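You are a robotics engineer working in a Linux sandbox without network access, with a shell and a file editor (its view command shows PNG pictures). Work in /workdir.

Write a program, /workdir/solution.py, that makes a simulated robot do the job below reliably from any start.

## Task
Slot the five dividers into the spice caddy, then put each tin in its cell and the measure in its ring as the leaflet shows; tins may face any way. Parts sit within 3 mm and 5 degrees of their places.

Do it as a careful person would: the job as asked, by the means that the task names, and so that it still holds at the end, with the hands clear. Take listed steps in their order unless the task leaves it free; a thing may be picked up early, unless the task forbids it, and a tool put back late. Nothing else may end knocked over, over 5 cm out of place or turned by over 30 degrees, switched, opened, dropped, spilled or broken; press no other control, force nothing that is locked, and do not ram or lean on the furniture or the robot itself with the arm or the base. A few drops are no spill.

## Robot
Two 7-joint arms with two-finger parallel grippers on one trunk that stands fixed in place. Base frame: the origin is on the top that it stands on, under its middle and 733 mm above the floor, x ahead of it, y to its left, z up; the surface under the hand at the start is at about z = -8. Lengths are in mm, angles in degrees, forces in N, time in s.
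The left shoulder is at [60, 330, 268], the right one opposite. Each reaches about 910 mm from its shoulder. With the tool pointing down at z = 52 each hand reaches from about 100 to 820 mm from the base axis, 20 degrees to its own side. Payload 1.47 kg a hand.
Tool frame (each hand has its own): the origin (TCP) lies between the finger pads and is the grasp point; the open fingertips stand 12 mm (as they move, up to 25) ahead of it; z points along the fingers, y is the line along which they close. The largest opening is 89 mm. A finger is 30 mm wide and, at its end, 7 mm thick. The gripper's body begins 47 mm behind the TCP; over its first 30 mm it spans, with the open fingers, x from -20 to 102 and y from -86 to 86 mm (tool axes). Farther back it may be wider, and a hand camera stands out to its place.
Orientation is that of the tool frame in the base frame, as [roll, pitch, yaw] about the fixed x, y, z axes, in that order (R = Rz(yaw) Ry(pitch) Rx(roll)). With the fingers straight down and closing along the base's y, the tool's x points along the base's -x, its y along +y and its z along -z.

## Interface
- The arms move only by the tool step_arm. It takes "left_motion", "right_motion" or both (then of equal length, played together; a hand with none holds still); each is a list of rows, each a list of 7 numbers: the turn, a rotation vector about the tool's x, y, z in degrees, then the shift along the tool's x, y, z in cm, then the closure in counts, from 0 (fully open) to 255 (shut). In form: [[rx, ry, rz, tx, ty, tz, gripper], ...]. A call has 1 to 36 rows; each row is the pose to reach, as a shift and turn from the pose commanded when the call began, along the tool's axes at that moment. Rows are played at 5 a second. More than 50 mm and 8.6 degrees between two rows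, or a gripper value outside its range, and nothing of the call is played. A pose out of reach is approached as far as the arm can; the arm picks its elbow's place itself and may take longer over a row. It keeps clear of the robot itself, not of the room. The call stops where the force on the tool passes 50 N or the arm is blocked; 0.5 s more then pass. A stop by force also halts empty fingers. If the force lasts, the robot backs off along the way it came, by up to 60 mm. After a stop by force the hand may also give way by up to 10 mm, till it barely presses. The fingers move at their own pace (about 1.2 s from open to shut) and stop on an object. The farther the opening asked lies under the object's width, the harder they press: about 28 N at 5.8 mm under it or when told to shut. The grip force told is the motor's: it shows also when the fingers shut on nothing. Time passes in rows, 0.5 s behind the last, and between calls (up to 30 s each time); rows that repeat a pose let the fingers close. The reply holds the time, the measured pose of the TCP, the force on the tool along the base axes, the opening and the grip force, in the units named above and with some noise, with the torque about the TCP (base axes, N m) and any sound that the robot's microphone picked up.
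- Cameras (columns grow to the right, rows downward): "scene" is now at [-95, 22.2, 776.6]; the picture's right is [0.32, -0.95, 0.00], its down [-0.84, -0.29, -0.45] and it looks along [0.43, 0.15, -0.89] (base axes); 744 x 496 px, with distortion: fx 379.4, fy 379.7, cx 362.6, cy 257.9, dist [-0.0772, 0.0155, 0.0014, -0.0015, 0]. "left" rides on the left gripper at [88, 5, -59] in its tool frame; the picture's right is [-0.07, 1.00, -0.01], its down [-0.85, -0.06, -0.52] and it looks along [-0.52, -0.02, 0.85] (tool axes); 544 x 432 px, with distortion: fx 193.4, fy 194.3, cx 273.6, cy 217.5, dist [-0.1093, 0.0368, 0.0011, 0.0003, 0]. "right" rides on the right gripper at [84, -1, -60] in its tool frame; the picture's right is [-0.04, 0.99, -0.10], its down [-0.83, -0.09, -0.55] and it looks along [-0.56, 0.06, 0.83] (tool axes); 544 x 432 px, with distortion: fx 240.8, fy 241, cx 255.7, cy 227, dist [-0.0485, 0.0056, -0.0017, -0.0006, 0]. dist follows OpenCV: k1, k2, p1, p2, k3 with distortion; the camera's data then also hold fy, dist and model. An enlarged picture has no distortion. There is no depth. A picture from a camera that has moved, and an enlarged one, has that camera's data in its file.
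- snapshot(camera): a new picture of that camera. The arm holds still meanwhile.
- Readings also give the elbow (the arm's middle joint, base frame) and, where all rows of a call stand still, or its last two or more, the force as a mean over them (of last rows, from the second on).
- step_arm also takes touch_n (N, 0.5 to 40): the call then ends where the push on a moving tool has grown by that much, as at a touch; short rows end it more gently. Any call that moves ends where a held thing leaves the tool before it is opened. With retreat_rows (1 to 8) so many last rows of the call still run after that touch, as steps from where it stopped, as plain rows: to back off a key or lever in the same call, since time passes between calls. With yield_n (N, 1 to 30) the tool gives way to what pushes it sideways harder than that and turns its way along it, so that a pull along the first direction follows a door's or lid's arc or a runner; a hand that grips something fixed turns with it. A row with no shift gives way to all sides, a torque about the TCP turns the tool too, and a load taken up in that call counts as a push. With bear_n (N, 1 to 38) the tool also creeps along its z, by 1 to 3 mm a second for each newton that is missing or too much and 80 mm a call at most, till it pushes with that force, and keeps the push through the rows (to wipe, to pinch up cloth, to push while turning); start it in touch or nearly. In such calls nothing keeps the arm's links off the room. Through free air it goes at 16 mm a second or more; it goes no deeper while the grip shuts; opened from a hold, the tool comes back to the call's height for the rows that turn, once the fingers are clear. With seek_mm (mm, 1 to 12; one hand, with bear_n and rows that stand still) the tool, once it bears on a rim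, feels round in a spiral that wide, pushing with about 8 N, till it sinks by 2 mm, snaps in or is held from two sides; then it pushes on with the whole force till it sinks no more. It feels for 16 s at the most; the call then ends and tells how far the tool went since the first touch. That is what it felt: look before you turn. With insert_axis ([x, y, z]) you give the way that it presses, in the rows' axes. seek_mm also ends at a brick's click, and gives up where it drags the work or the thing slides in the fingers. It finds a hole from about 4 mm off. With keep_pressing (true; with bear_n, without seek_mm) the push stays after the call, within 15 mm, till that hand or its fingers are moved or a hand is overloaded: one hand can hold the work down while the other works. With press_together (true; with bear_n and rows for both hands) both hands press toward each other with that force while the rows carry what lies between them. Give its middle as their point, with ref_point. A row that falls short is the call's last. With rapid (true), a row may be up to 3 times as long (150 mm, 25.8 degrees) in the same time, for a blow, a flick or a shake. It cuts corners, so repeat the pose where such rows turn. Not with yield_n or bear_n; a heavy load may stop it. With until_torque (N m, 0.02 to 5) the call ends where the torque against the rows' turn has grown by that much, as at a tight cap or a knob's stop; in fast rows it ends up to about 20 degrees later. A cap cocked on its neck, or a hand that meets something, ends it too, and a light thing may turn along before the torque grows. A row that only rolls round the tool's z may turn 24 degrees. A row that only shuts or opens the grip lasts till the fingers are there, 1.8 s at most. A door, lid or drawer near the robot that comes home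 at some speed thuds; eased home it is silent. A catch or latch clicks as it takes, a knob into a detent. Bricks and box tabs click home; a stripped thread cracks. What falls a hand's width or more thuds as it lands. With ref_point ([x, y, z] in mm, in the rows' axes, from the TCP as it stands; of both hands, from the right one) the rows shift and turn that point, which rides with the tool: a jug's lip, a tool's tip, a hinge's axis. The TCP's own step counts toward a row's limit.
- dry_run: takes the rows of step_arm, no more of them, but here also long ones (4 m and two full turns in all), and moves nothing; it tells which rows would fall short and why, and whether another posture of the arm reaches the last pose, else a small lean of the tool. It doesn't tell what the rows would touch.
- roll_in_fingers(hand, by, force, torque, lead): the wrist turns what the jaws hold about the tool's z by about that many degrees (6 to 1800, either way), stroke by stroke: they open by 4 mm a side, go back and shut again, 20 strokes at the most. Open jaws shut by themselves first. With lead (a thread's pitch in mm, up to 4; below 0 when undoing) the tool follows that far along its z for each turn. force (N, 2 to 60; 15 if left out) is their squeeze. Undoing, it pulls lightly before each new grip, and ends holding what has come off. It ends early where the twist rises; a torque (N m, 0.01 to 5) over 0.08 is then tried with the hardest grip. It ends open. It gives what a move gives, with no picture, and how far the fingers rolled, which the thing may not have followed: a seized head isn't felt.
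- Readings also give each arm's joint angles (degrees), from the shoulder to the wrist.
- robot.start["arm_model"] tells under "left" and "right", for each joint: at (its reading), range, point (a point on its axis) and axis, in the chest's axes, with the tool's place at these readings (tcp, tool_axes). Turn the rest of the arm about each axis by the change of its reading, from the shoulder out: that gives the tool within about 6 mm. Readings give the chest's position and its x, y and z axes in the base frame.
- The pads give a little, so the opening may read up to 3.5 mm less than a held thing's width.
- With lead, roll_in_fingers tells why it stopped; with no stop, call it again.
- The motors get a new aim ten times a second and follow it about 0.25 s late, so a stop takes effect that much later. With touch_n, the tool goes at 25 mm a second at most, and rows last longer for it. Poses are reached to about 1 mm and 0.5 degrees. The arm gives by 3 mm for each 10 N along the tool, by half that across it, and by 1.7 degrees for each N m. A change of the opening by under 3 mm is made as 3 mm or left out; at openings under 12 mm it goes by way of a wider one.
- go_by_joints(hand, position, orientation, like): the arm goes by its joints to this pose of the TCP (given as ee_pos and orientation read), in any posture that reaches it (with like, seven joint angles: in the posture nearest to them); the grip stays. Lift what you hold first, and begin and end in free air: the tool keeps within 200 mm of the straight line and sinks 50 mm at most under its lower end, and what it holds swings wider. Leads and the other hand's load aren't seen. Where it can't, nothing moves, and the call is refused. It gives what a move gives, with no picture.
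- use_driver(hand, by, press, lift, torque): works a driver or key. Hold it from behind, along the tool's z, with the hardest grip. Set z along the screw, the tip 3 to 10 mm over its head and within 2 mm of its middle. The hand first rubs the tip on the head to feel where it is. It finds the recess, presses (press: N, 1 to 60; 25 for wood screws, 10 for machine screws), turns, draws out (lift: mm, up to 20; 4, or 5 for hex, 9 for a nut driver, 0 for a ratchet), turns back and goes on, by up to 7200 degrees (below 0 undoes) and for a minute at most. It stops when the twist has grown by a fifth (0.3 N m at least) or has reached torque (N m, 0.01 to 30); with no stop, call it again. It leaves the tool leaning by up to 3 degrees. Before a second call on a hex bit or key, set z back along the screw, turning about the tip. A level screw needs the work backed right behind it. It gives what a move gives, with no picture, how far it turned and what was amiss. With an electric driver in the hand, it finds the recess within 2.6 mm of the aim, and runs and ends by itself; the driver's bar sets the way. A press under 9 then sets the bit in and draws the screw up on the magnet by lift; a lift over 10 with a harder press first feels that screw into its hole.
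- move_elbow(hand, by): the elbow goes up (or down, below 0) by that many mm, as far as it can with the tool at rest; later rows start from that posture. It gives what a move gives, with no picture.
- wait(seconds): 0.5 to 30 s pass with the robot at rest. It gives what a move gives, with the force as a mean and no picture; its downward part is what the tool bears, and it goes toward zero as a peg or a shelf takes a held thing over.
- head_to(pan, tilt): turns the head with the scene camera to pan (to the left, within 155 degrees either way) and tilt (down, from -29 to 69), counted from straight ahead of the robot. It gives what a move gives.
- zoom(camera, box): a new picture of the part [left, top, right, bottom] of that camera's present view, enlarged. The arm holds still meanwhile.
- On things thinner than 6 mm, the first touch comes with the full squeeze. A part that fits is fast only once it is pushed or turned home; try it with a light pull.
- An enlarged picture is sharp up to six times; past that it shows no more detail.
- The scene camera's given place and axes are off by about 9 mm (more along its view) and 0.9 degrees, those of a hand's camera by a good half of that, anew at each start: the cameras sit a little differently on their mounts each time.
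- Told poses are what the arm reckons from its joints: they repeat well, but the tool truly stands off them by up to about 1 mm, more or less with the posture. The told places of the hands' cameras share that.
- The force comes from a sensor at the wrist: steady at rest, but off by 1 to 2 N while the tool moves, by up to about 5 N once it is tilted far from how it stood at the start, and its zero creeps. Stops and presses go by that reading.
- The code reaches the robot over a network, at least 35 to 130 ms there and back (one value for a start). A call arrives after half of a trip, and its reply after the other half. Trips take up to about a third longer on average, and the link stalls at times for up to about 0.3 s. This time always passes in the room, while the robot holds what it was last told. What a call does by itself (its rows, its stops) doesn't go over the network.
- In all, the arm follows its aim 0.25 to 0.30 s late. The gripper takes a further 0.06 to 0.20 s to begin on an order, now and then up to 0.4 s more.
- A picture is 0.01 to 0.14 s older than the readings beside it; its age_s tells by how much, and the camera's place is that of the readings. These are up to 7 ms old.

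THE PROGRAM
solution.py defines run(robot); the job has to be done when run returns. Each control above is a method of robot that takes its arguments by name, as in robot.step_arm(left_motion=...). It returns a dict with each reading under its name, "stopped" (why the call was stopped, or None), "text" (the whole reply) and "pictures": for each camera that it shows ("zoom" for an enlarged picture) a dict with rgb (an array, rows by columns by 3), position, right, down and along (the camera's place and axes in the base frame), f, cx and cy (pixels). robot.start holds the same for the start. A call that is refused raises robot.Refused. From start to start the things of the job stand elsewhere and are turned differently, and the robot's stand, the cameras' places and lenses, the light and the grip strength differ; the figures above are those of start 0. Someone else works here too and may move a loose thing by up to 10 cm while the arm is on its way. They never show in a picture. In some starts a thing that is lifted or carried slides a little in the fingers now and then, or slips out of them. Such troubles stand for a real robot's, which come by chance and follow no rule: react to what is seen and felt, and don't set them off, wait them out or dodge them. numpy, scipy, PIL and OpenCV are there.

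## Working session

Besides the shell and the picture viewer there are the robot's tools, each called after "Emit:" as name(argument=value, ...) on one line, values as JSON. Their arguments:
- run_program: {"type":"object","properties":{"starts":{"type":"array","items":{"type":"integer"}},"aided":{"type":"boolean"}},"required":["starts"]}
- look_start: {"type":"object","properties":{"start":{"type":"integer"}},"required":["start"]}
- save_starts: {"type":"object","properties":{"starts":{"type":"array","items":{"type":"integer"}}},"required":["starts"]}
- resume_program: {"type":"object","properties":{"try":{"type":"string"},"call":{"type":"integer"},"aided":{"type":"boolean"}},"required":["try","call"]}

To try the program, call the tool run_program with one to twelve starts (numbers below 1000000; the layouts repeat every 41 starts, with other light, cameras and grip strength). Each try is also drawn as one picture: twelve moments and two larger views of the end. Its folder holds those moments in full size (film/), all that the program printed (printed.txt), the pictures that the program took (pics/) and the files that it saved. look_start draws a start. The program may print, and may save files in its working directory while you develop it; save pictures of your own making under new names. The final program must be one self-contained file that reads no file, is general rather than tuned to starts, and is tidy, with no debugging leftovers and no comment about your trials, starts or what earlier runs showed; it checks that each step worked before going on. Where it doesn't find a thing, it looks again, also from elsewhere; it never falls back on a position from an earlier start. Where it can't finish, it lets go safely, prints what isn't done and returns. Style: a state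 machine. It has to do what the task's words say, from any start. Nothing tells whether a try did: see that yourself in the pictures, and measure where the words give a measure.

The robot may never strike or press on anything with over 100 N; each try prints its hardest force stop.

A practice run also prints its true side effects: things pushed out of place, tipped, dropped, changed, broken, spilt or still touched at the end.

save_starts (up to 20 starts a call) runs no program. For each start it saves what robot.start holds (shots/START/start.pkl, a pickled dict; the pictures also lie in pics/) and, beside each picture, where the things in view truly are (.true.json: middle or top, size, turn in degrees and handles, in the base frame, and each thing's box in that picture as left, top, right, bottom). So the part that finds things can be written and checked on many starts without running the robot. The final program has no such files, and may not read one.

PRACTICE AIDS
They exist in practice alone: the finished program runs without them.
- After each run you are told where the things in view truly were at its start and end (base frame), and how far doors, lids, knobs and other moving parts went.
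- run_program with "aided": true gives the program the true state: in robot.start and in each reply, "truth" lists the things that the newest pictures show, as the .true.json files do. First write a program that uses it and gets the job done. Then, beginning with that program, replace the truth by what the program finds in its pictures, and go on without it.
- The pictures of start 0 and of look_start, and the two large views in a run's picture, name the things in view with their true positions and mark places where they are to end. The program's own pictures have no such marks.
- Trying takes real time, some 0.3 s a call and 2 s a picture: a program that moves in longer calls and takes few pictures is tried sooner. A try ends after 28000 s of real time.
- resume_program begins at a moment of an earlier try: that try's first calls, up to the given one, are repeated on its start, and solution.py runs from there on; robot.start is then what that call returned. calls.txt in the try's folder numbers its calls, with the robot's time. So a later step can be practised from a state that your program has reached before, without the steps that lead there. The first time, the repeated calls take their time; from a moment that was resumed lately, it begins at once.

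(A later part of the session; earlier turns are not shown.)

```bash
cd /workdir && cat src/40_finding.py src/50_room.py
```

```text
# ---------------------------------------------------------------- finding things

def blend(views, points, measure):
    """The mean over the views of measure(colours) at a grid of points, and how many views saw each."""
    total, count = 0.0, 0.0
    for view in views:
        colours, seen = view.sample(points)
        seen = cv2.erode(seen.astype(np.float32), np.ones((5, 5), np.uint8))
        total, count = total + measure(colours).T * seen.T, count + seen.T
    return (total / np.maximum(count, 1)).T, count.T


def texture(colours):
    """The fine detail, evened out in strength, and its square."""
    light = lightness(colours)
    detail = blur(light, 1.0) - blur(light, 4.0)
    detail /= np.sqrt(blur(detail * detail, 5.0) + 1e-3)
    return np.dstack([detail, detail * detail])


def find_table(views, middle):
    """The height at which the views agree best on what lies below."""
    def agreement(z):
        mean, count = blend(views, Patch(at_height(middle, z), (450, 750), 6).points, texture)
        return np.sum(count * mean[..., 0] ** 2 - mean[..., 1])

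    return max(np.arange(-300.0, 100.0, 6), key=agreement)


def woodiness(colours):
    """Lightness, counted only where the colour is warm."""
    red, blue = colours[..., 0], colours[..., 2]
    return colours[..., :2].mean(-1) / 100 * np.clip((red - blue) / (red + blue + 10) / 0.2, 0, 1)


def line_mean(image, yaw, length):
    """The mean of the image along a line of that length, in pixels, through each pixel."""
    half = int(length / 2) + 2
    rows, columns = np.mgrid[-half:half + 1, -half:half + 1]
    x, y, _ = heading(yaw)
    kernel = np.maximum(1 - np.abs(columns * y - rows * x), 0) * (np.abs(columns * x + rows * y) <= length / 2)
    return cv2.filter2D(image, -1, kernel / kernel.sum(), borderType=cv2.BORDER_CONSTANT)


def find_caddy(views, middle, half, scale=None):
    """The wooden rim at the middle's height that stands out best on all four sides.

    While its scale is unknown, the caddy is still empty and is known by its wooden floor too.
    """
    patch = Patch(middle, half, 4)
    wood = blend(views, patch.points, woodiness)[0]
    rim, floor, gap = wood, 1.0, 10
    if scale is None:
        rim, gap, scale = cv2.dilate(wood, np.ones((4, 4))), 20, 1.0
        floor = np.minimum(ndimage.minimum_filter(wood, 25) / 0.6, 1)
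    best = (-np.inf, None)
    for yaw in np.arange(0.0, 180.0, 3):
        sides = []
        for turn, reach, length in zip(range(0, 360, 90), [Caddy.HALF_X, Caddy.HALF_Y] * 2, [180, 235] * 2):
            outward = heading(yaw + turn)[:2] / patch.step
            outside = slide(wood, *(gap * outward))
            fall = np.tanh(8 * (rim - outside) / (rim + outside + 0.3))
            sides.append(slide(line_mean(fall, yaw + turn + 90, length / patch.step), *((reach * scale - 4) * outward)))
        _, score, _, pixel = cv2.minMaxLoc((np.min(sides, 0) + np.mean(sides, 0)) * floor)
        if score > best[0]:
            best = score, Caddy(patch.at(*pixel), turn_by(UP * yaw), scale)
    return best[1]


def with_ring_placed(caddy, views):
    """The caddy, or the caddy turned half round, whichever has a ring where it belongs."""
    def ring_contrast(candidate):
        circles = candidate.world(Caddy.RING + np.array([17.5, 24.5])[:, None, None] * spokes(40))
        circles = circles[:, candidate.local(circles[1])[:, 0] > Caddy.HALF_X + 12]
        total = 0.0
        for view in views:
            colours, seen = view.sample(circles)
            total += np.sum(np.tanh(-5 * np.diff(warm_lightness(colours), axis=0)) * seen.all(0))
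        log("ring", total)  #dbg
        return total

    return max(caddy, caddy.put(caddy.place, caddy.axes @ turn_by(UP * 180)), key=ring_contrast)


def paleness(colours):
    return np.sqrt(colours.min(-1))


def find_leaflet(views, caddy, table):
    """The pale sheet with the two dark pictures in its lowest row that faces the caddy."""
    pattern = np.zeros((24, 48), np.float32)
    pattern[:22, 3:45] = 1
    pattern[14:21, 20:28] = pattern[15:21, 33:41] = 0
    pattern = blur(pattern, 1.0)

    def match(yaw, distance):
        leaflet = Leaflet(at_height(caddy.place, table) + distance * heading(yaw + 90), turn_by(UP * yaw), 1.0)
        patch, facing = leaflet.sheet((0, 95), (520, 120), 10), [v for v in views if leaflet.faces(v)]
        if not facing:
            return -1.0, yaw, distance, None
        image = blend(facing, patch.points, paleness)[0][:24]
        _, score, _, (column, _) = cv2.minMaxLoc(cv2.matchTemplate(image, pattern, cv2.TM_CCOEFF_NORMED))
        return score, yaw, distance, leaflet.put(patch.at(column + 23.5, 21.5), leaflet.axes)

    best = max(match(yaw, distance) for yaw in range(0, 360, 10) for distance in range(110, 400, 20))
    best = max(match(best[1] + a, best[2] + b) for a in range(-8, 9, 2) for b in range(-20, 21, 5))
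    log("leaflet", best[:3])  #dbg
    return best[3] if best[0] > 0.5 else None


def edge_directions(colours):
    """The directions of colour steps, with their angles doubled so that opposite ones add up."""
    tones = blur(log_colour(colours), 0.7)
    steps = np.gradient(tones, axis=1) + 1j * np.gradient(tones, axis=0)
    field = np.sum(steps * steps, -1) / (np.sum(np.abs(steps) ** 2, -1) + 0.004)
    return np.dstack([field.real, field.imag])


def circle_scores(views, patch):
    """How well a circle with a radius of eleven grid steps fits round each point of the patch."""
    rows, columns = np.mgrid[-13:14, -13:14]
    band = np.maximum(1 - np.abs(np.hypot(rows, columns) - 11), 0)
    kernel = band / band.sum() * np.exp(2j * np.arctan2(rows, columns))
    field = blend(views, patch.points, edge_directions)[0]
    return cv2.filter2D(field[..., 0], -1, kernel.real) + cv2.filter2D(field[..., 1], -1, kernel.imag)


def standing_guesses(kind, views, ground, half, scale):
    """Cylinders under the level circles that their tops would show, the clearest first."""
    found = []
    for rise in (3, 13, 30):
        patch = Patch(ground + (kind.HEIGHT * scale + rise) * UP, half, kind.WIDTH * scale / 22)
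        scores = circle_scores(views, patch) - rise / 500
        found += [(score, patch.at(column, row)) for score, column, row in peaks(scores, 8, 0.38)]
    return [[kind(place, np.eye(3), scale)] for _, place in sorted(found, key=lambda item: -item[0])]


def lying_guesses(kind, views, ground, half, scale):
    """For each blot in the colour of a cylinder's wall, the ways in which one might lie there."""
    patch = Patch(ground + (0.8 * kind.WIDTH + 2) * UP, half, 2)
    wall = blend(views, patch.points, kind.wall_tone)[0]
    middles = [patch.at(column, row) - 0.3 * kind.WIDTH * UP
               for _, column, row in peaks(blur(wall, 4) - blur(wall, 14), 8, 0.12)]
    turns = [turn_by(UP * yaw) @ turn_by([0, 90, 0]) for yaw in range(0, 360, 20)]
    return [[kind(middle + axes[:, 2] * kind.WALL_DEPTH * scale, axes, scale) for axes in turns] for middle in middles]


def divider_guesses(family, views, ground, half, scale):
    """Dividers on edge under the wooden ridges in sight, the clearest first."""
    patch = Patch(ground + (family.HEIGHT * scale + 3) * UP, half, 2)
    wood = blend(views, patch.points, woodiness)[0]
    yaws, kinds = np.arange(0.0, 180.0, 1.5), (LongDivider, ShortDivider)
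    best, choice = np.zeros(wood.shape, np.float32), np.zeros((*wood.shape, 2), int)
    for i, yaw in enumerate(yaws):
        beside = np.maximum(*(slide(wood, *(s * 5.5 * heading(yaw + 90)[:2])) for s in (1, -1)))
        ridge = np.clip(5 * (wood - beside) / (wood + beside + 0.6), -0.2, 1) + np.minimum(wood, 2) / 5 - 0.6
        for j, kind in enumerate(kinds):
            score = line_mean(ridge, yaw, kind.HALF * scale) * kind.HALF / 100
            choice[score > best] = i, j
            best = np.maximum(best, score)
    return [[kinds[choice[row, column, 1]](patch.at(column, row), turn_by(UP * yaws[choice[row, column, 0]]), scale)]
            for _, column, row in peaks(best, 5, 0.25)]


def confirmed(guesses, views, known, plausible, limit=40):
    """The parts whose outlines the pictures bear out. Each entry of guesses lists ways for one part to lie."""
    def fresh(part):
        return plausible(part) and not any(part.overlaps(other) for other in known + found)

    found = []
    for ways in itertools.islice((ways for ways in guesses if fresh(ways[0])), limit):
        if len(ways) > 3:
            ways = sorted(ways, key=lambda way: -sum(way.edges_in(view, 3)[1].found.sum() for view in views))[:3]
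        part, share = max((way.located(views) for way in ways), key=lambda fit: fit[1])
        if share > 0.5: log("   found", part.name, part.middle, part.lean, share, fresh(part))  #dbg
        if share > 0.66 and fresh(part):
            found.append(part)
    return found


def read_plan(view, leaflet):
    """The colours of the lids in the leaflet's picture from above, in the order of the caddy's cells."""
    patch = leaflet.sheet((125, 50), (85, 65), 0.68)
    scores = cv2.dilate(circle_scores([view], patch), np.ones((3, 3)))
    flip = np.array([1, -1])

    def grid(size):
        _, score, _, middle = cv2.minMaxLoc(np.mean([slide(scores, *(c[:2] * flip * size)) for c in Caddy.CELLS], 0))
        return score, size, middle

    score, size, middle = max(map(grid, np.arange(0.44, 0.56, 0.005)))
    log("plan", score, size, middle)  #dbg
    if score < 0.5:
        return None

    def colour(spot):
        disc = middle + (spot + np.r_[6 * spokes(8), 12 * spokes(16)])[:, :2] * flip * size
        return np.median(view.sample(patch.at(*disc.T))[0], 0)

    sense = min((1, -1), key=lambda s: colour(s * Caddy.RING).sum())
    return np.array([colour(sense * cell) for cell in Caddy.CELLS]) / view.tint


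def match_colours(seen, printed):
    """Pairs seen colours with printed ones, allowing for another light. Returns the pairs of indices."""
    def traits(colours):
        tones = log_colour(np.array(colours))
        return tones - 0.35 * tones.mean(-1, keepdims=True)

    gaps = traits(seen)[:, None] - traits(printed)
    best = (np.inf, None)
    for light in np.linspace(-0.3, 0.6, 10):
        for _ in range(4):
            pairs = linear_sum_assignment(np.sum((gaps - light) ** 2, -1))
            light = (gaps[pairs].sum(0) + 0.15) / (len(pairs[0]) + 1)
        cost = np.sum((gaps[pairs] - light) ** 2) + np.sum((light - 0.15) ** 2)
        if cost < best[0]:
            best = cost, list(zip(*pairs))
            note = light, norm(gaps[pairs] - light), np.sort(norm(gaps - light), 1)[:, :2].max(1)  #dbg
    log("colours", *note)  #dbg
    return best[1]


# ---------------------------------------------------------------- moving about the room

CARRY_HEIGHT = 85.0
SURVEY_HEIGHT = 380.0


def column(foot, radius, height):
    return (at_height(foot, 0) + radius * spokes(36) + np.arange(0, height, 12)[:, None, None] * UP).reshape(-1, 3)


class Room:
    """What stands where, and how an arm gets about in it. One arm works while the other is parked."""

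    def __init__(self, robot):
        self.arms = [Arm(robot, side) for side in ("left", "right")]
        self.working = None
        self.caddy = self.leaflet = None
        self.parts, self.seats, self.spots = [], [], []
        feet = [at_height(arm.kinematics.shoulder, 0) for arm in self.arms]
        self.stand = [column(foot, 64, 340) for foot in feet]
        if "head pan, tilt" in robot.start:
            self.stand += [column([-20, 0, 0], 60, 30), column([-20, 0, 0], 40, 600)]

    @property
    def table(self):
        return self.caddy.place[2] - Caddy.HEIGHT * self.caddy.scale

    def tall_things(self):
        """Points on the robot's stand, on the leaflet, and on a fence along the back of the work top."""
        if self.leaflet is None:
            return np.concatenate(self.stand)
        fence = self.leaflet.world(box_surface((-900, 160, 110), (900, 180, 190), 20))
        return np.concatenate(self.stand + [self.leaflet.surface(), fence])

    def seated(self):
        return [seat.part(self.caddy) for seat in self.seats if seat.filled]

    def low_things(self, near, but):
        parts = [part for part in self.parts + self.seated() if part is not but and apart(part.place, near) < 300]
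        return np.concatenate([thing.surface() for thing in [self.caddy] + parts])

    def loose(self, kind):
        return [part for part in self.parts if isinstance(part, kind)]

    def empty_seats(self, kind=Part):
        return [seat for seat in self.seats if not seat.filled and issubclass(seat.kind, kind)]

    def lacks(self, kind):
        return len(self.loose(kind)) < len(self.empty_seats(kind))

    def parts_for(self, seat):
        parts, seats = self.loose(seat.kind), self.empty_seats(seat.kind)
        if seat.colour is None or not parts:
            return parts
        pairs = match_colours([part.colour for part in parts], [other.colour for other in seats])
        return [parts[i] for i, j in pairs if seats[j] is seat]

    def in_the_way(self, placed):
        """The loose parts that take up some of a placed part's room."""
        tree = cKDTree(placed.surface())
        return [part for part in self.parts if tree.query(part.surface())[0].min() < 4]

    def leeway(self, arm, joints, boxes):
        """For each posture, how far the arm stays from the tall things."""
        points = self.tall_things()
        middles, radii = arm.kinematics.balls(joints)
        gaps = cKDTree(points).query(middles)[0]
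        if self.caddy:
            gaps = np.minimum(gaps, middles[..., 2] - self.table - 50)
        return np.minimum(clearance(arm.kinematics.poses(joints), boxes, points), (gaps - radii).min(1))

    def headroom(self, poses, boxes):
        """How far each pose stays above the height at which things are carried."""
        floor = self.table + CARRY_HEIGHT if self.leaflet else SURVEY_HEIGHT - 80
        return lowest(poses, boxes) - floor

    def routes(self, arm, goal):
        start, goal = arm.aim, arm.unwound(goal)
        yield [goal]
        top = max(start[2], goal[2])
        sideways = heading(bearing(goal - start) + 90)
        for rise in (15, 50, 110, 190, 280):
            up, over = at_height(start, top + rise), at_height(goal, top + rise)
            middles = [shifted((up + over) / 2, bow * sideways) for bow in (0, 70, -70, 160, -160, 280, -280)]
            yield from ([middle, goal] for middle in middles + [up, over])
            yield [up, over, goal]
            for middle in middles:
                yield from ([up, middle, goal], [middle, over, goal], [up, middle, over, goal])

    def travel(self, arm, goal):
        """Takes the arm to a pose above the work, by the first route that is clear."""
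        if self.working not in (None, arm):
            self.park(self.working)
        self.working = arm
        if norm(arm.unwound(goal) - arm.aim) < 0.5:
            return
        boxes, refusals = arm.boxes(), 0
        ends = np.r_[[arm.joints], arm.kinematics.solve([goal])[0]]
        gap = min(self.leeway(arm, ends, boxes).min() - 2, 18)
        dip = min(self.headroom(arm.kinematics.poses(ends), boxes).min(), 0) - 6
        for route in self.routes(arm, goal):
            postures, reached = arm.kinematics.solve(route)
            swept = subdivide(arm.joints, postures, 2, 10)
            if (reached.all() and self.headroom(arm.kinematics.poses(swept), boxes).min() > dip
                    and self.leeway(arm, swept, boxes).min() > gap):
                if len(route) > 1: log("  route", np.array(route))  #dbg
                try:
                    for pose, joints in zip(route, postures):
                        arm.swing(pose, joints)
                    return
                except arm.robot.Refused:
                    refusals += 1
                    if refusals > 4:
                        break
        raise Trouble(f"the {arm.side} arm has no clear way to where it is needed")

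    def parking_pose(self, arm):
        shoulder = arm.kinematics.shoulder
        yaw = np.sign(shoulder[1]) * 45
        return make_pose(at_height(shoulder + 380 * heading(yaw), SURVEY_HEIGHT), yaw, 10)

    def park(self, arm):
        self.working = arm
        self.travel(arm, self.parking_pose(arm))
        self.working = None

    def usable(self, arm, poses, boxes, gap=22.0):
        """Which of the poses the arm can take with that much leeway."""
        joints, good = arm.kinematics.solve(poses)
        good &= np.abs(joints[:, 6]) < TWIST_LIMIT
        if good.any():
            good[good] = self.leeway(arm, joints[good], boxes) > gap
        return good

    def travel_to_any(self, arm, poses, gap=22.0):
        """Goes to the first of the poses that is clear above the work. Returns whether there was one."""
        poses, boxes = np.asarray(poses), arm.boxes()
        poses = poses[self.usable(arm, poses, boxes, gap) & (self.headroom(poses, boxes) > 0)]
        if len(poses):
            self.travel(arm, poses[0])
        return len(poses) > 0

    def watch(self, arm, place, points):
        """A picture of the points from about that place, or None if the camera can't be got there."""
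        inward = -heading(arm.outward(place))
        poses, costs = [], []
        for back, rise, twist, tilt in itertools.product((0, 90, -90), (0, 90), range(-120, 121, 30), (5, 25, 45)):
            pose = arm.camera_pose(place + back * inward + rise * UP, arm.outward(place) + twist, tilt)
            hidden = 1 - arm.camera_at(pose).sample(points)[1].mean()
            turn = np.abs(arm.unwound(pose) - arm.aim)[3:].sum()
            poses.append(pose)
            costs.append(hidden + (abs(back) + rise) / 300 + (turn + abs(twist)) / 1000)
        if not self.travel_to_any(arm, np.array(poses)[np.argsort(costs)]):
            return None
        return self.look(arm, points)

    def overlook(self, arm, point, yaw, height):
        """Takes the arm's camera over a point of the caddy, with about that yaw."""
        inner = np.array([Caddy.HALF_X - 35, Caddy.HALF_Y - 35, 0])
        place = self.caddy.world(np.clip(self.caddy.local(point), -inner, inner)) + height * UP
        inward = -heading(arm.outward(place))
        ways = sorted(itertools.product((0, 40, -40, 90, -90, 150), (0, 50, 110), (0, 30, -30, 70, -70), (0, -15, 15)),
                      key=lambda way: np.abs(way).sum())
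        poses = [arm.camera_pose(place + back * inward + rise * UP, yaw + turn, 20 + tilt) for back, rise, turn, tilt in ways]
        if not (self.travel_to_any(arm, poses[:10]) or self.travel_to_any(arm, poses[10:])):
            raise Trouble(f"the {arm.side} hand can't get a view of the caddy")

    def look(self, arm, points=None):
        """A picture in which whatever the robot's stand covers is masked."""
        arm.rest()
        view = arm.look(points)
        for post in self.stand[:2]:
            for rings in np.array_split(post, 7):
                if np.min((rings - view.place) @ view.axes[:, 2]) > 20:
                    view.hide(rings - (rings - rings.mean(0)) * [0.25, 0.25, -0.4])
        return view

    def nearest_arm(self, point):
        return min(self.arms, key=lambda arm: apart(arm.kinematics.shoulder, point))
```

```bash
cd /workdir && cat src/60_planning.py src/70_looking.py src/80_job.py
```

```text
# ---------------------------------------------------------------- planning

Transfer = namedtuple("Transfer", "cost arm part hold pick goal place")


def hover(room, poses, boxes, least=20.0):
    """The poses drawn up, square to the closing line, till the boxes are at carrying height."""
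    closing = axes_of(poses)[..., 1]
    way = UP - closing * closing[..., 2:]
    raised = np.array(poses)
    raised[..., :3] += way / way[..., 2:] * np.maximum(3 - room.headroom(poses, boxes), least)[..., None]
    return raised


def best_grip(room, arm, part, hold, obstacles):
    """The cost and the pose of the best way for the arm to have that hold on the part where it is."""
    poses = arm.unwound(part.tool_poses(hold, part.SPINS))
    hand, loaded = hand_boxes(part.opening), loaded_boxes(part.opening, hold)
    poses = poses[(np.abs(poses[:, 5]) < 16) & (axes_of(poses)[:, 2, 2] < -0.2)
                  & (lowest(poses, hand) > room.table + 6)]
    if len(poses):
        poses = poses[room.usable(arm, poses, hand, 6)]
    if len(poses):
        poses = poses[room.usable(arm, hover(room, poses, loaded), loaded, 6)]
    if not len(poses):
        return np.inf, None
    gaps = clearance(poses, hand, obstacles)
    leeway = room.leeway(arm, arm.kinematics.solve(poses)[0], hand)
    costs = 20 * np.exp(-gaps / 2) + 20 * np.exp(-leeway / 10) + (arm.twist(poses) / 110) ** 2 + np.abs(poses[:, 5]) / 8
    costs[gaps < -1] = np.inf
    return costs.min(), poses[np.argmin(costs)]


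def plan_transfer(room, part, goal, arms):
    """The best way for one of the arms to take the part to a seat or spot in one grip, or None."""
    best, least, placed = None, np.inf, goal.part(room.caddy)
    at_part, at_goal = (room.low_things(end.place, part) for end in (part, placed))
    ways = [(cost + (arm is not room.working), arm, hold) for arm in arms for cost, hold in part.holds(arm)]
    for cost, arm, hold in sorted(ways, key=lambda way: way[0]):
        if cost + 1 >= least:
            break
        pick_cost, pick = best_grip(room, arm, part, hold, at_part)
        if cost + pick_cost < least:
            place_cost, place = best_grip(room, arm, placed, hold, at_goal)
            if cost + pick_cost + place_cost < least:
                least = cost + pick_cost + place_cost
                best = Transfer(least, arm, part, hold, pick, goal, place)
    return best


def plan_stopover(room, part, seat=None):
    """A transfer to a free place; if a seat is given, to one from which the part can go on to it."""
    for goal in room.spots + [other for other in room.seats if not other.filled]:
        placed = goal.part(room.caddy)
        if goal.kind is type(part) and not room.in_the_way(placed):
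            transfer = plan_transfer(room, part, goal, room.arms)
            if transfer and (seat is None or plan_transfer(room, placed, seat, room.arms)):
                return transfer
    return None


def plan_for(room, seat):
    """The next transfer toward filling the seat, or None."""
    parts, intruders = room.parts_for(seat), room.in_the_way(seat.part(room.caddy))
    for intruder in intruders:
        if intruder not in parts:
            return plan_stopover(room, intruder)
    for plan in (lambda part: plan_transfer(room, part, seat, room.arms), lambda part: plan_stopover(room, part, seat)):
        transfers = list(filter(None, map(plan, intruders or parts)))
        if transfers:
            return min(transfers, key=lambda transfer: transfer.cost)
    return None


# ---------------------------------------------------------------- keeping track of things

MOUNT_SPREAD = 5, 5, 5, 0.6, 0.6, 0.6
WOOD = np.array([200.0, 165.0, 100.0])
SCAN_REACH = 350.0
KINDS = LongDivider, ShortDivider, Tin, Measure


def plausible(room, part):
    """Whether a part can rest where it seems to, and is not a picture or a piece of the caddy."""
    points, caddy = part.surface(), room.caddy
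    x, y, _ = room.leaflet.local(part.middle)
    if abs(x) < Leaflet.HALF and y > 0 or not -7 < points[:, 2].min() - room.table < 45:
        return False
    if apart(room.nearest_arm(part.middle).kinematics.shoulder, part.middle) < 75:
        return False
    if isinstance(part, Divider):
        return not caddy.covers(part.middle, 3) or caddy.covers(part.middle, -14)
    if apart(part.place, caddy.world(Caddy.RING)) < 20 and part.place[2] < caddy.place[2] + 3:
        return False
    return not 30 < part.lean < 60 or caddy.covers(part.middle, 20)


def feel_floor(room, arm):
    """The height of the empty caddy's floor as the shut fingers feel it, or None if it is out of their reach."""
    floor, boxes = room.caddy.world(-Caddy.DEPTH * UP), hand_boxes(0)
    outward = arm.outward(floor)
    poses = np.array([make_pose(floor - back * heading(outward), outward + twist, tilt)
                      for tilt, twist, back in itertools.product((0, 12, -12, 24), (0, 60, -60), (0, 50, -50))])
    poses[:, 2] += floor[2] - lowest(poses, boxes)
    poses = poses[room.usable(arm, poses, boxes) & (clearance(poses, boxes, room.caddy.surface()) > 10)]
    arm.grip(0)
    if not len(poses) or not room.travel_to_any(arm, hover(room, poses, boxes)):
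        return None
    above = arm.aim
    lead = above[2] - lowest(above, boxes)
    touched = arm.feel_down(floor[2] + lead, 6)
    log("floor", arm.pose, touched and touched - lead - floor[2], arm.force)  #dbg
    arm.move(above)
    return None if touched is None or touched > floor[2] + lead + 6 else touched - lead


def scan(room, middle, turn):
    """Looks at the work top round a point from three sides, and notes the parts that are there."""
    arm, ground = room.nearest_arm(middle), at_height(middle, room.table)
    points = Patch(ground + 40 * UP, 260, 40).points
    arm.grip(WIDEST)
    views = [room.watch(arm, ground + 380 * UP + 130 * heading(arm.outward(middle) + turn + side), points)
             for side in (-120, 0, 120)]
    if any(views):
        take_stock(room, list(filter(None, views)), ground)


def take_stock(room, views, ground):
    """Replaces what is known of the parts round a point, as far as the pictures show them whole."""
    def in_sight(part):
        points = (part.core()[:, None] + 20 * spokes(8)).reshape(-1, 3)
        return (np.abs(points - ground).max() < SCAN_REACH
                and sum(view.sample(points)[1].all() for view in views) >= min(2, len(views)))

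    room.parts = [part for part in room.parts if not in_sight(part)]
    for kind, guess in ((Tin, standing_guesses), (Measure, standing_guesses), (Divider, divider_guesses),
                        (Tin, lying_guesses), (Measure, lying_guesses)):
        if room.lacks(kind):
            found = confirmed(guess(kind, views, ground, SCAN_REACH + 20, room.caddy.scale), views,
                              room.parts + room.seated(), lambda part: plausible(room, part))
            room.parts += filter(in_sight, found)
    for tin in room.loose(Tin):
        if tin.colour is None:
            colours = [colour for colour in map(tin.lid_colour, views) if colour is not None]
            if colours:
                tin.colour = np.median(colours, 0)
            else:
                room.parts.remove(tin)
    log("scanned", ground, len(views), [len(room.loose(kind)) for kind in KINDS])  #dbg


def fit_caddy(room, view, hiding):
    """Fits the caddy to a picture in which some things hide parts of it. Returns whether it was in its place."""
    view = view.without(hiding + [part for part in room.seated() if isinstance(part, Cylinder)])
    caddy, share = room.caddy.fitted([view], [8, 8, 1, 0, 0, 3], (8, 4, 2, 1.5))
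    log("   caddy", room.caddy.local(caddy.place), wrap(caddy.yaw - room.caddy.yaw), share, caddy.sides_borne_out(view))  #dbg
    if share > 0.55 and min(caddy.sides_borne_out(view)) >= 8:
        room.caddy = caddy
    return room.caddy is caddy


def relocate_caddy(room, arm):
    """Looks for the caddy from high above, as it may have been moved."""
    for turn in (0, 60, -60):
        former = room.caddy
        room.overlook(arm, former.place, arm.outward(former.place) + turn, 330)
        hiding = [arm.carried()] if arm.load else []
        view = room.look(arm, former.corners(110))
        if fit_caddy(room, view, hiding):
            return
        caddy = find_caddy([view.without(hiding)], former.place, 320, former.scale)
        room.caddy = caddy.put(caddy.place, turn_by(UP * (former.yaw + wrap(caddy.yaw - former.yaw, 180))))
        log("   caddy sought", room.caddy.place, room.caddy.yaw)  #dbg
        if fit_caddy(room, view, hiding):
            return
        room.caddy = former
    raise Trouble("the caddy is not to be found")


# ---------------------------------------------------------------- the state machine

PATIENCE = 3


class Job:
    """Each state is a method that does one step, checks it and returns the next state."""

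    def __init__(self, robot):
        self.robot, self.room = robot, Room(robot)
        self.seat = self.transfer = None
        self.setbacks = 0

    def run(self):
        state = self.stand_ready
        while state:
            log(state.__name__)  #dbg
            try:
                state = state()
            except (Trouble, self.robot.Refused) as trouble:
                log("TROUBLE", trouble)  #dbg
                self.setbacks += 1
                if self.setbacks > PATIENCE:
                    print(f"Giving up: {trouble}.")
                    state = None
                else:
                    state = self.recover if self.room.seats else self.find_work
        left = [seat.name for seat in self.room.empty_seats()] if self.room.seats else ["everything"]
        print("Not done: " + ", ".join(left) if left else "The caddy is complete.")

    def stand_ready(self):
        for arm in self.room.arms:
            arm.move(at_height(arm.aim, SURVEY_HEIGHT))
            pose = self.room.parking_pose(arm)
            arm.swing(pose, arm.kinematics.solve([pose])[0][0])
        return self.find_work

    def find_work(self):
        room, views = self.room, []
        for places in (((510, 330), (570, 60), (360, -30)), ((700, 250), (450, -150), (400, 650))):
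            for arm in room.arms:
                arm.grip(WIDEST)
                for x, y in places:
                    place = np.array([x, y * np.sign(arm.kinematics.shoulder[1]), SURVEY_HEIGHT + 70])
                    if room.travel_to_any(arm, [arm.camera_pose(place, arm.outward(place) / 2, 22)]):
                        views.append(room.look(arm))
            middle = np.array([480.0, 0, 0])
            caddy = find_caddy(views, at_height(middle, find_table(views, middle) + 24), (450, 600))
            caddy, share = caddy.fitted(views, [20, 20, 20, 0, 0, 5, 4], (16, 10, 6))
            log("caddy", caddy.place, caddy.yaw, caddy.scale, share)  #dbg
            leaflet = find_leaflet(views, caddy, caddy.place[2] - Caddy.HEIGHT)
            if share > 0.2 and leaflet:
                room.caddy = caddy
                room.leaflet, _ = leaflet.fitted(list(filter(leaflet.faces, views)), [20, 20, 5, 0, 0, 5], (16, 10, 6))
                return self.calibrate
        raise Trouble("the caddy or its leaflet is not to be seen")

    def calibrate(self):
        """Measures the caddy from all round and feels its floor, which also tells how each camera sits."""
        room = self.room
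        for arm in room.arms[::-1]:
            caddy, views = room.caddy, []
            outward = arm.outward(caddy.place)
            arm.grip(WIDEST)
            for twist, tilt, height in ((-115, 25, 200), (-60, 0, 190), (0, 35, 330), (0, 5, 180),
                                        (60, 35, 220), (115, 5, 200)):
                yaw = outward + twist
                place = caddy.place + height * UP + 3 * (30 - tilt) * heading(yaw)
                ways = sorted(itertools.product((0, 50, 100, 170, -60, -120), (0, 40, 80, 140, 200)), key=norm)
                if room.travel_to_any(arm, [arm.camera_pose(place - back * heading(outward) + rise * UP, yaw, tilt)
                                            for back, rise in ways]):
                    views.append(room.look(arm, caddy.corners(15)))
            caddy, share = caddy.fitted(views, [20, 20, 20, 0, 0, 5, 6, *MOUNT_SPREAD], (16, 10, 5, 2.5, 1.5))
            log("rough", arm.side, len(views), caddy.place, caddy.yaw, caddy.scale * 100, share, views[0].mount)  #dbg
            if len(views) < 3 or share < 0.85:
                raise Trouble("the caddy could not be measured")
            room.caddy = caddy = with_ring_placed(caddy, views)
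            floor = feel_floor(room, arm)
            if floor is not None:
                caddy = caddy.put(at_height(caddy.place, floor + Caddy.DEPTH * caddy.scale), caddy.axes)
                room.caddy, share = caddy.fitted(views, [5, 5, 0, 0, 0, 1, 2, *MOUNT_SPREAD], (4, 2.5, 1.5))
            log("calibrated", arm.side, len(views), room.caddy.place, room.caddy.yaw, room.caddy.scale * 100, share, views[0].mount)  #dbg
            wood = Patch(caddy.world(-Caddy.DEPTH * UP), 40, 10).points
            arm.mount = views[0].mount
            arm.tint = np.median([view.sample(wood)[0] for view in views], (0, 1, 2)) / WOOD
            log("tint", arm.tint)  #dbg
        return self.read_leaflet

    def read_leaflet(self):
        room = self.room
        panel = room.leaflet.sheet((135, 50), (85, 65), 10)
        for offset, arm in itertools.product(([0, -190, 230], [-90, -260, 180]), room.arms):
            view = room.watch(arm, panel.middle + room.leaflet.axes @ offset, panel.points)
            colours = read_plan(view, room.leaflet) if view else None
            if colours is not None:
                room.seats = list_seats(colours)
                return self.search
        raise Trouble("the leaflet can't be read")

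    def search(self):
        """Looks over the work top, the likeliest places first, till no part is missing."""
        room = self.room
        sides = sorted(([-350, -30, 0], [350, -30, 0]), key=lambda side: -(room.leaflet.axes @ side)[1])
        farther = [[0, -150, 0], [400, -250, 0], [-400, -250, 0], [650, 0, 0], [-650, 0, 0]]
        places = [room.caddy.place + room.leaflet.axes @ offset for offset in sides + farther]
        if self.transfer:
            places.insert(0, self.transfer.part.middle)
        for place in places:
            scan(room, place, 40 * self.setbacks)
            if not any(map(room.lacks, KINDS)):
                break
        return self.choose

    def choose(self):
        room, seats = self.room, self.room.empty_seats()
        if not seats:
            return self.finish
        source = np.mean([part.middle for part in room.loose(seats[0].kind)] or [room.caddy.place], 0)
        shoulder = room.nearest_arm(source).kinematics.shoulder
        for seat in sorted((seat for seat in seats if seat.step == seats[0].step),
                           key=lambda seat: -apart(seat.part(room.caddy).place, shoulder)):
            transfer = plan_for(room, seat)
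            if transfer:
                self.seat, self.transfer = seat, transfer
                log("PLAN", seat.name, transfer.arm.side, transfer.cost, transfer.goal is seat, transfer.pick, transfer.place)  #dbg
                return self.approach
        raise Trouble(f"no part for {seats[0].name} is in sight and in reach")

    def approach(self):
        """Takes a close look at the part, to see that it is still there and just how it stands."""
        room, (_, arm, expected, _, pick, goal, _) = self.room, self.transfer
        arm.grip(expected.opening)
        if not room.travel_to_any(arm, [hover(room, pick, arm.boxes(), rise) for rise in (70, 20)]):
            raise Trouble(f"the hand can't get above the {expected.name}")
        view = room.look(arm, expected.surface()[:, None] + 20 * spokes(4))
        part, share = expected.located([view])
        log("   close", expected.local(part.place), part.lean, share, part.colour, part.lid_colour(view) if part.colour is not None else "")  #dbg
        if share < 0.55 or apart(part.middle, expected.middle) > 10:
            raise Trouble(f"the {part.name} is not where it was")
        room.parts[room.parts.index(expected)] = part
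        self.transfer = plan_transfer(room, part, goal, [arm])
        return self.grasp if self.transfer else self.choose

    def grasp(self):
        room, (_, arm, part, hold, pick, _, _) = self.room, self.transfer
        above = hover(room, pick, loaded_boxes(part.opening, hold))
        if np.abs(arm.unwound(above) - arm.aim)[3:].max() > 20:
            room.travel(arm, above)
        near = pick + (above - pick) * min(1, 30 / (above - pick)[2])
        arm.move(near)
        if not arm.follow([pick], 5, touch_n=TOUCH):
            raise Trouble(f"the fingers met something on their way round the {part.name}")
        arm.grip(0)
        log("   grip", arm.opening, part.WIDTH * part.scale, arm.pose - pick, arm.force)  #dbg
        if not arm.has(part):
            arm.grip(part.opening)
            raise Trouble(f"the fingers missed the {part.name}")
        arm.load = hold
        room.parts.remove(part)
        if isinstance(part, Cylinder) and part.lean < 4 and not room.caddy.covers(part.place, 45):
            room.spots.append(Spot(part))
        arm.move(near, pace=12)
        arm.move(above)
        return self.carry

    def carry(self):
        """Takes the part over the caddy, and looks how it sits in the fingers and where the caddy stands."""
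        room, (_, arm, part, _, _, goal, place) = self.room, self.transfer
        if isinstance(part, Divider):
            room.look(arm, arm.carried().world([[0, 0, 0], [part.HALF + 20, 0, 0]]))  #dbg
            if not room.travel_to_any(arm, [hover(room, shifted(place, ahead * heading(place[3])), arm.boxes())
                                            for ahead in (40, 20, -40, -12)], 5):
                raise Trouble(f"the {part.name} can't be taken over the caddy")
            view = room.look(arm, arm.carried().world([[part.HALF - 70, 0, 0], [part.HALF + 20, 0, 0]]))
        else:
            room.overlook(arm, place[:3], place[3], 200)
            view = room.look(arm, arm.carried().surface()[:, None] + 12 * spokes(4))
        if not arm.has(part):
            raise Trouble(f"the {part.name} has slipped out of the fingers")
        before = arm.carried()  #dbg
        carried, share = arm.carried().located_in_hand(view)
        log("   in hand", before.local(carried.place), Rotation.from_matrix(before.axes.T @ carried.axes).as_rotvec(degrees=True), share, arm.opening, arm.force)  #dbg
        arm.note_load(carried)
        if isinstance(part, Divider):
            room.travel(arm, hover(room, shifted(place, -12 * heading(place[3])), arm.boxes()))
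        if not fit_caddy(room, room.look(arm), [arm.carried()]):
            raise Trouble("the caddy is not where it was")
        placed = goal.part(room.caddy)
        cost, place = best_grip(room, arm, placed, arm.load, room.low_things(placed.place, part))
        if cost == np.inf:
            raise Trouble(f"the {part.name} can't be set down as it is held")
        self.transfer = self.transfer._replace(place=place)
        return self.slot_in if isinstance(part, Divider) else self.lower

    def slot_in(self):
        """Dips the divider's near end into its slot, slides it up to the wall and lets the far end in."""
        room, (_, arm, part, _, _, goal, _) = self.room, self.transfer
        seated = goal.part(room.caddy).spun_like(arm.carried())

        def pose(ahead, near, far):
            """With the divider's lower corners that much ahead of their places, and that high over the rim."""
            pitch = (far - near) / (2 * part.HALF * part.scale)
            change = [ahead + part.HEIGHT * pitch, 0, Caddy.DEPTH * part.scale + (near + far) / 2, 0, np.degrees(pitch), 0, 0]
            return seated.nudged(np.array(change)).tool_poses(arm.load, [0])[0]

        def tips(goal):
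            free = arm.follow([goal], 0.6, until_torque=0.13)
            log("   tips", free, arm.pose - arm.unwound(goal), arm.force @ axes_of(arm.pose), arm.moment @ axes_of(arm.pose))  #dbg
            arm.look()  #dbg
            return free

        for ahead in (-1.5, -3.5):
            arm.move(pose(ahead, 6, 8))
            if tips(pose(ahead, -7, 8)):
                break
        else:
            raise Trouble(f"the {part.name}'s near end missed its slot")
        for ahead in ahead + np.array([2.0, 3.5, 5.0]):
            arm.move(pose(ahead, -7, 6), pace=2)
            if tips(pose(ahead, -7, -7)):
                self.transfer = self.transfer._replace(place=at_height(arm.aim, self.transfer.place[2]))
                return self.set_down
        raise Trouble(f"the {part.name}'s far end missed its slot")

    def lower(self):
        room, (_, arm, _, _, _, _, place) = self.room, self.transfer
        room.travel(arm, hover(room, place, arm.boxes()))
        mouth = shifted(place, (Caddy.DEPTH + 8) * UP)
        arm.move(mouth)
        return self.set_down

    def set_down(self):
        room, (_, arm, part, _, _, goal, place) = self.room, self.transfer
        touched = arm.feel_down(place[2], 5)
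        log("   down", touched and touched - place[2], arm.pose - place, arm.force @ axes_of(arm.pose), arm.moment @ axes_of(arm.pose))  #dbg
        if not arm.has(part) or touched is not None and touched > place[2] + 7:
            raise Trouble(f"the {part.name} did not go down into its place")
        arm.grip(part.opening)
        arm.load = None
        return self.press if isinstance(part, Divider) else self.check

    def press(self):
        """Presses the divider home with shut fingers, which also tells how high it stands."""
        room, (_, arm, part, _, _, goal, place) = self.room, self.transfer
        placed = goal.part(room.caddy)
        height = place[2] + placed.place[2] - lowest(place, hand_boxes(0))
        arm.move(at_height(arm.aim, height + 10), pace=12)
        arm.grip(0)
        touched = arm.feel_down(height, 5)
        log("   pressed", touched and touched - height, arm.force)  #dbg
        arm.move(hover(room, arm.aim, arm.boxes()))
        arm.look()  #dbg
        if touched is None or abs(touched - height) > 3:
            raise Trouble(f"the {part.name} does not sit on the caddy's floor")
        return self.note(placed, True)

    def check(self):
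        room, (_, arm, part, _, _, goal, place) = self.room, self.transfer
        arm.move(hover(room, arm.aim, arm.boxes()), pace=20)
        if goal is not self.seat:
            return self.note(goal.part(room.caddy), False)
        room.overlook(arm, place[:3], place[3], 200)
        view = room.look(arm, room.caddy.corners(25))
        if not fit_caddy(room, view, [goal.part(room.caddy)]):
            raise Trouble("the caddy is not where it was")
        placed = goal.part(room.caddy)
        seen, share = placed.located([view])
        log("   CHECK", (seen.place - placed.place) @ turn_by(UP * place[3]), seen.lean, share)  #dbg
        if share < 0.5:
            raise Trouble(f"the {part.name} is not to be seen in its place")
        return self.note(seen, apart(seen.place, placed.place) < 2.5)

    def note(self, placed, exact):
        if exact and self.transfer.goal is self.seat:
            self.seat.filled, self.setbacks = True, 0
        else:
            self.room.parts.append(self.transfer.part.put(placed.place, placed.axes))
            self.setbacks += 1
            if self.setbacks > PATIENCE:
                raise Trouble("inexact")
        return self.choose

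    def recover(self):
        room = self.room
        arm = room.working
        arm.look()  #dbg
        arm.follow([hover(room, arm.aim, arm.boxes(), 0)], 15)
        if arm.load and not arm.has(arm.load):
            arm.load = None
        relocate_caddy(room, arm)
        return self.carry if arm.load else self.search

    def finish(self):
        self.room.park(self.room.working)


def run(robot):
    Job(robot).run()
```

```bash
cd /workdir && cat dev/build.py dev/harness.py dev/lib.py dev/ed.py dev/v.py dev/l.sh; ls runs | tail -8
```

```text
import glob,sys
s=''.join(open(f).read() for f in sorted(glob.glob('/workdir/src/*.py')))
if 'final' in sys.argv: s=''.join(l for l in s.splitlines(True) if '#dbg' not in l).rstrip()+'\n'
else: s+=''.join(open(f).read() for f in sys.argv[1:])+open('/workdir/dev/harness.py').read()
compile(s,'solution.py','exec')
open('/workdir/solution.py','w').write(s); print(len(s.splitlines()),'lines')


# ---- development harness
import pickle as _pickle, os as _os, sys as _sys, traceback as _tb
np.set_printoptions(precision=2, suppress=True, linewidth=220)
_LOG = open("log.txt", "w", buffering=1); _N = [0, 0.0]
def log(*a):
    print(f"[{_N[0]} {_N[1]:.0f}s]", *[round(float(x), 2) if isinstance(x, (float, np.floating)) else x for x in a], file=_LOG)
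class _Recorder:
    def __init__(s, robot):
        s._r = robot; s.start = robot.start; s.Refused = robot.Refused; s._f = open("rec.pkl", "wb"); s._dump("start", {}, robot.start); s._truth = {}; s._watch(robot.start)
    def _dump(s, name, kw, r):
        if isinstance(r, dict):
            r = dict(r); r["pictures"] = {k: {a: (b if a != "rgb" else int(b.astype("int64").sum())) for a, b in p.items()} for k, p in r.get("pictures", {}).items()}
        _pickle.dump((name, kw, r), s._f); s._f.flush()
    def _watch(s, r):
        if r.get("truth"): s.truth = r["truth"]
    def __getattr__(s, name):
        f = getattr(s._r, name)
        def call(**kw):
            try: r = f(**kw)
            except s.Refused as e:
                s._dump(name, kw, str(e)); log("REFUSED", name, e); raise
            _N[0] += 1; _N[1] = r.get("t", _N[1]); s._dump(name, kw, r); s._watch(r)
            if name == "dry_run" and "fall short" in r["text"]: log("  dry:", r["text"][:300])
            for k in r:
                if "sound" in k or "hear" in k: log("  SOUND", k, r[k])
            return r
        return call
_run = run
def run(robot):
    t0 = _os.times()
    try: _run(_Recorder(robot))
    except Exception:
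        log(_tb.format_exc()); print("CRASH", _tb.format_exc()[-300:])
    t1 = _os.times(); log("real", t1.elapsed - t0.elapsed, "cpu", t1.user - t0.user)
import sys,glob,json,pickle,os,time
sys.path.insert(0,'/workdir/dev')
from mont import mont
from PIL import Image
for _f in sorted(glob.glob('/workdir/src/*.py')): exec(compile(open(_f).read(),_f,'exec'))
np.set_printoptions(precision=2,suppress=True,linewidth=200)
def log(*a): print(*a)
def loadpic(f):
    d=json.load(open(f[:-4]+'.json')); d['rgb']=np.array(Image.open(f).convert('RGB')); return d
def show(ims,n=3,f='/tmp/m.png'):
    o=[]
    for i in ims:
        i=np.asarray(i)
        if i.ndim==2: i=np.dstack([(i-i.min())/(np.ptp(i.astype(float))+1e-9)*255]*3) if i.dtype!=bool else np.dstack([i*255]*3)
        o.append(np.clip(i,0,255).astype('u1'))
    Image.fromarray(mont(o,n)).save(f)
def draw(view,pts,im=None,col=(255,0,0),sc=1,r=0):
    if im is None:
        im=cv2.resize(view.rgb*(0.6+0.4*view.free[...,None]),None,fx=sc,fy=sc,interpolation=cv2.INTER_CUBIC).clip(0,255).astype('u1')
    for p in view.project(np.reshape(pts,(-1,3))):
        p=(p+.5)*sc-.5
        if np.abs(p).max()<1e4: cv2.circle(im,(int(round(p[0])),int(round(p[1]))),r,col,-1)
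    return im
def label(im,t,pos=(3,14),col=(255,0,0),s=.5):
    im=np.ascontiguousarray(np.clip(im,0,255).astype('u1')); cv2.putText(im,str(t),(int(pos[0]),int(pos[1])),0,s,col,1); return im
def record(run):
    """list of (name,kw,reply) with rgb file names filled in"""
    run=run if '/' in run else '/workdir/runs/'+run
    f=open(run+'/rec.pkl','rb'); R=[]
    while True:
        try: R.append(pickle.load(f))
        except EOFError: break
    files=sorted(glob.glob(run+'/pics/*.png'),key=lambda x:int(os.path.basename(x).split('_')[0]))
    by={}
    for x in files: by.setdefault(os.path.basename(x)[:-4].split('_')[1],[]).append(x)
    need={}
    for n,kw,r in R:
        if isinstance(r,dict):
            for k,p in r['pictures'].items(): need.setdefault(k,[]).append(p)
    for k in need:
        if len(need[k])!=len(by.get(k,[])): print('pic count',k,len(need[k]),len(by.get(k,[])))
        for p,x in zip(need[k][::-1],by.get(k,[])[::-1]): p['file']=x
    return R
def full(r):
    r=dict(r); r['pictures']={k:dict(p,rgb=np.array(Image.open(p['file']).convert('RGB'))) for k,p in r['pictures'].items()}
    return r
def truth(s):
    th={}
    for k in (s%41,s%41+41):
      for c in ['scene','left','right']:
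        f=f'/workdir/shots/{k}/pics/000_{c}.true.json'
        if os.path.exists(f):
            for t in json.load(open(f))['things']:
                if not any(u['name']==t['name'] and apart(u['centre'],t['centre'])<5 for u in th.values()): th[len(th)]=t
    return list(th.values())
class Fake:
    class Refused(Exception): pass
def views_of(run,mounts=None):
    """arms and the hand views of a recorded run; each view has .side .pose .call .opening"""
    R=record(run); r=Fake(); r.start=full(R[0][2]); arms={s:Arm(r,s) for s in('left','right')}; V=[]; n=0
    for name,kw,rep in R[1:]:
        if not isinstance(rep,dict): continue
        n+=1
        for s,a in arms.items():
            if s+'_ee_pos' in rep: a.read(rep)
        if name in('snapshot','zoom') and kw['camera'] in arms:
            a=arms[kw['camera']]; V.append(Lazy(a,rep,n,name))
    return arms,V
class Lazy:
    def __init__(s,a,rep,n,name): s.arm=a; s.side=a.side; s.pose=a.pose.copy(); s.opening=a.opening; s.rep=rep; s.call=n; s.name=name
    def __call__(s):
        a=s.arm; p=list(full(s.rep)['pictures'].values())[0]; a.pose,a.opening=s.pose,s.opening
        a.robot.snapshot=lambda camera:{'pictures':{camera:p}}
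        v=a.look(); v.call=s.call; v.side=s.side; v.pose=s.pose; return v
def true_caddy(s):
    t=[t for t in truth(s) if t['name'].startswith('bamboo')][0]; k=t['size'][0]/300
    return at_height(t['centre']-20*k*heading(t['yaw']),t['foot_top_z'][1]),t['yaw'],k,t['foot_top_z'][0]
S7=[1,3,4,8,10,13,16,22,28,29,30,37]
import re
def calibrated(run,key='calibrated'):
    arms,L=views_of(run); cad={}
    for l in open(f'/workdir/runs/{run}/log.txt'):
        if '] '+key in l:
            side=l.split()[3]; n=[float(x) for x in re.findall(r'-?\d+\.?\d*',l.split(side)[1])]
            arms[side].mount=np.array(n[-6:]); cad[side]=Caddy(n[1:4],turn_by(UP*n[4]),n[5]/100)
    return arms,{l.call:l for l in L},cad
def grid(im,n):
    im=im.copy(); im[::n,::4]=(0,0,255); im[::4,::n]=(0,0,255); return im
def ray(v,px):
    K=np.array([[v.focal[0],0,v.centre[0]],[0,v.focal[1],v.centre[1]],[0,0,1]])
    u=cv2.undistortPoints(np.array([[px]],float),K,v.distortion)[0,0]; return unit(v.axes@np.r_[u,1])
def tri(*a):
    A=np.zeros((3,3));b=np.zeros(3)
    for v,px in a: d=ray(v,px); M=np.eye(3)-np.outer(d,d); A+=M; b+=M@v.place
    return np.linalg.solve(A,b)
NAMES='caraway cayenne cinnamon fennel garlic juniper nigella oregano paprika poppy sumac turmeric'.split()
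def true_room(s):
    r=Fake(); r.start=pickle.load(open(f'/workdir/shots/{s}/start.pkl','rb')); room=Room(r)
    p,yaw,k,tz=true_caddy(s); room.caddy=Caddy(p,turn_by(UP*yaw),k)
    f=f'/workdir/dev/leaf{s}.pkl'
    if not os.path.exists(f):
        V=[View(r.start['pictures']['scene'])]+[a.lens for a in room.arms]
        L=find_leaflet(V,room.caddy,tz); pickle.dump(L and (L.place,L.axes),open(f,'wb'))
    L=pickle.load(open(f,'rb')); room.leaflet=L and Leaflet(*L,1.0); sg=1 if tz>-90 else -1
    if not L or abs(wrap(room.leaflet.yaw+90*sg))>16: room.leaflet=Leaflet(at_height(p+[190*sg,0,0],tz),turn_by(-90*sg*UP),1.0)
    for t in truth(s):
        kind=Tin if t['name'].endswith(' tin') else LongDivider if 'long' in t['name'] else ShortDivider if 'short' in t['name'] else Measure if 'measure' in t['name'] else None
        if kind:
            ax=turn_by(UP*t['yaw'])@turn_by([0,t['tilt'],0]); q=kind(t['centre']+ax[:,2]*kind.HEIGHT*k/2,ax,k); q.true=t['name']; room.parts.append(q)
    room.seats=list_seats(NAMES)
    return room
"""helpers for editing the sources"""
import re,glob
def _file(key): return glob.glob(f'/workdir/src/{key}*.py')[0]
def sub(key,a,b):
    f=_file(key); s=open(f).read(); assert s.count(a)==1,(s.count(a),a); open(f,'w').write(s.replace(a,b))
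def redef(key,name,text,nth=0):
    """replace def/class `name` (with its body) by text"""
    f=_file(key); L=open(f).read().split('\n')
    i=[k for k,l in enumerate(L) if re.match(rf'\s*(def|class) {name}\b',l)][nth]
    ind=len(L[i])-len(L[i].lstrip()); j=i+1
    while j<len(L) and (not L[j].strip() or len(L[j])-len(L[j].lstrip())>ind): j+=1
    while not L[j-1].strip(): j-=1
    if text.strip(): L[i:j]=text.strip('\n').split('\n')
    else: del L[i-1:j+(ind==0)]
    open(f,'w').write('\n'.join(L))
# python3 dev/v.py ncols scale run:call,call,... ...
exec(open('/workdir/dev/lib.py').read())
n=int(sys.argv[1]); sc=float(sys.argv[2]); ims=[]
for a in sys.argv[3:]:
    run,calls=a.split(':'); arms,L=views_of(run)
    for c in calls.split(','):
        lo,hi=(list(map(int,c.split('-')))*2)[:2]
        for l in L:
            if lo<=l.call<=hi:
                v=l(); im=cv2.resize(v.rgb,None,fx=sc,fy=sc,interpolation=cv2.INTER_AREA if sc<1 else cv2.INTER_CUBIC); ims.append(label(im,f'{run[4:]} {l.call}'))
show(ims,n)
#!/bin/bash
# l.sh run pattern [width]
grep -E "$2" /workdir/runs/$1/log.txt | sed -E 's/ +/ /g; s/\[ /[/g; s/ \]/]/g; s/np\.int64//g; s/^\[([0-9]+) [0-9]+s\]/\1/' | cut -c1-${3:-150}
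009_start13
009_start28
010_start0
010_start2
010_start7
011_start0
011_start2
011_start7
```

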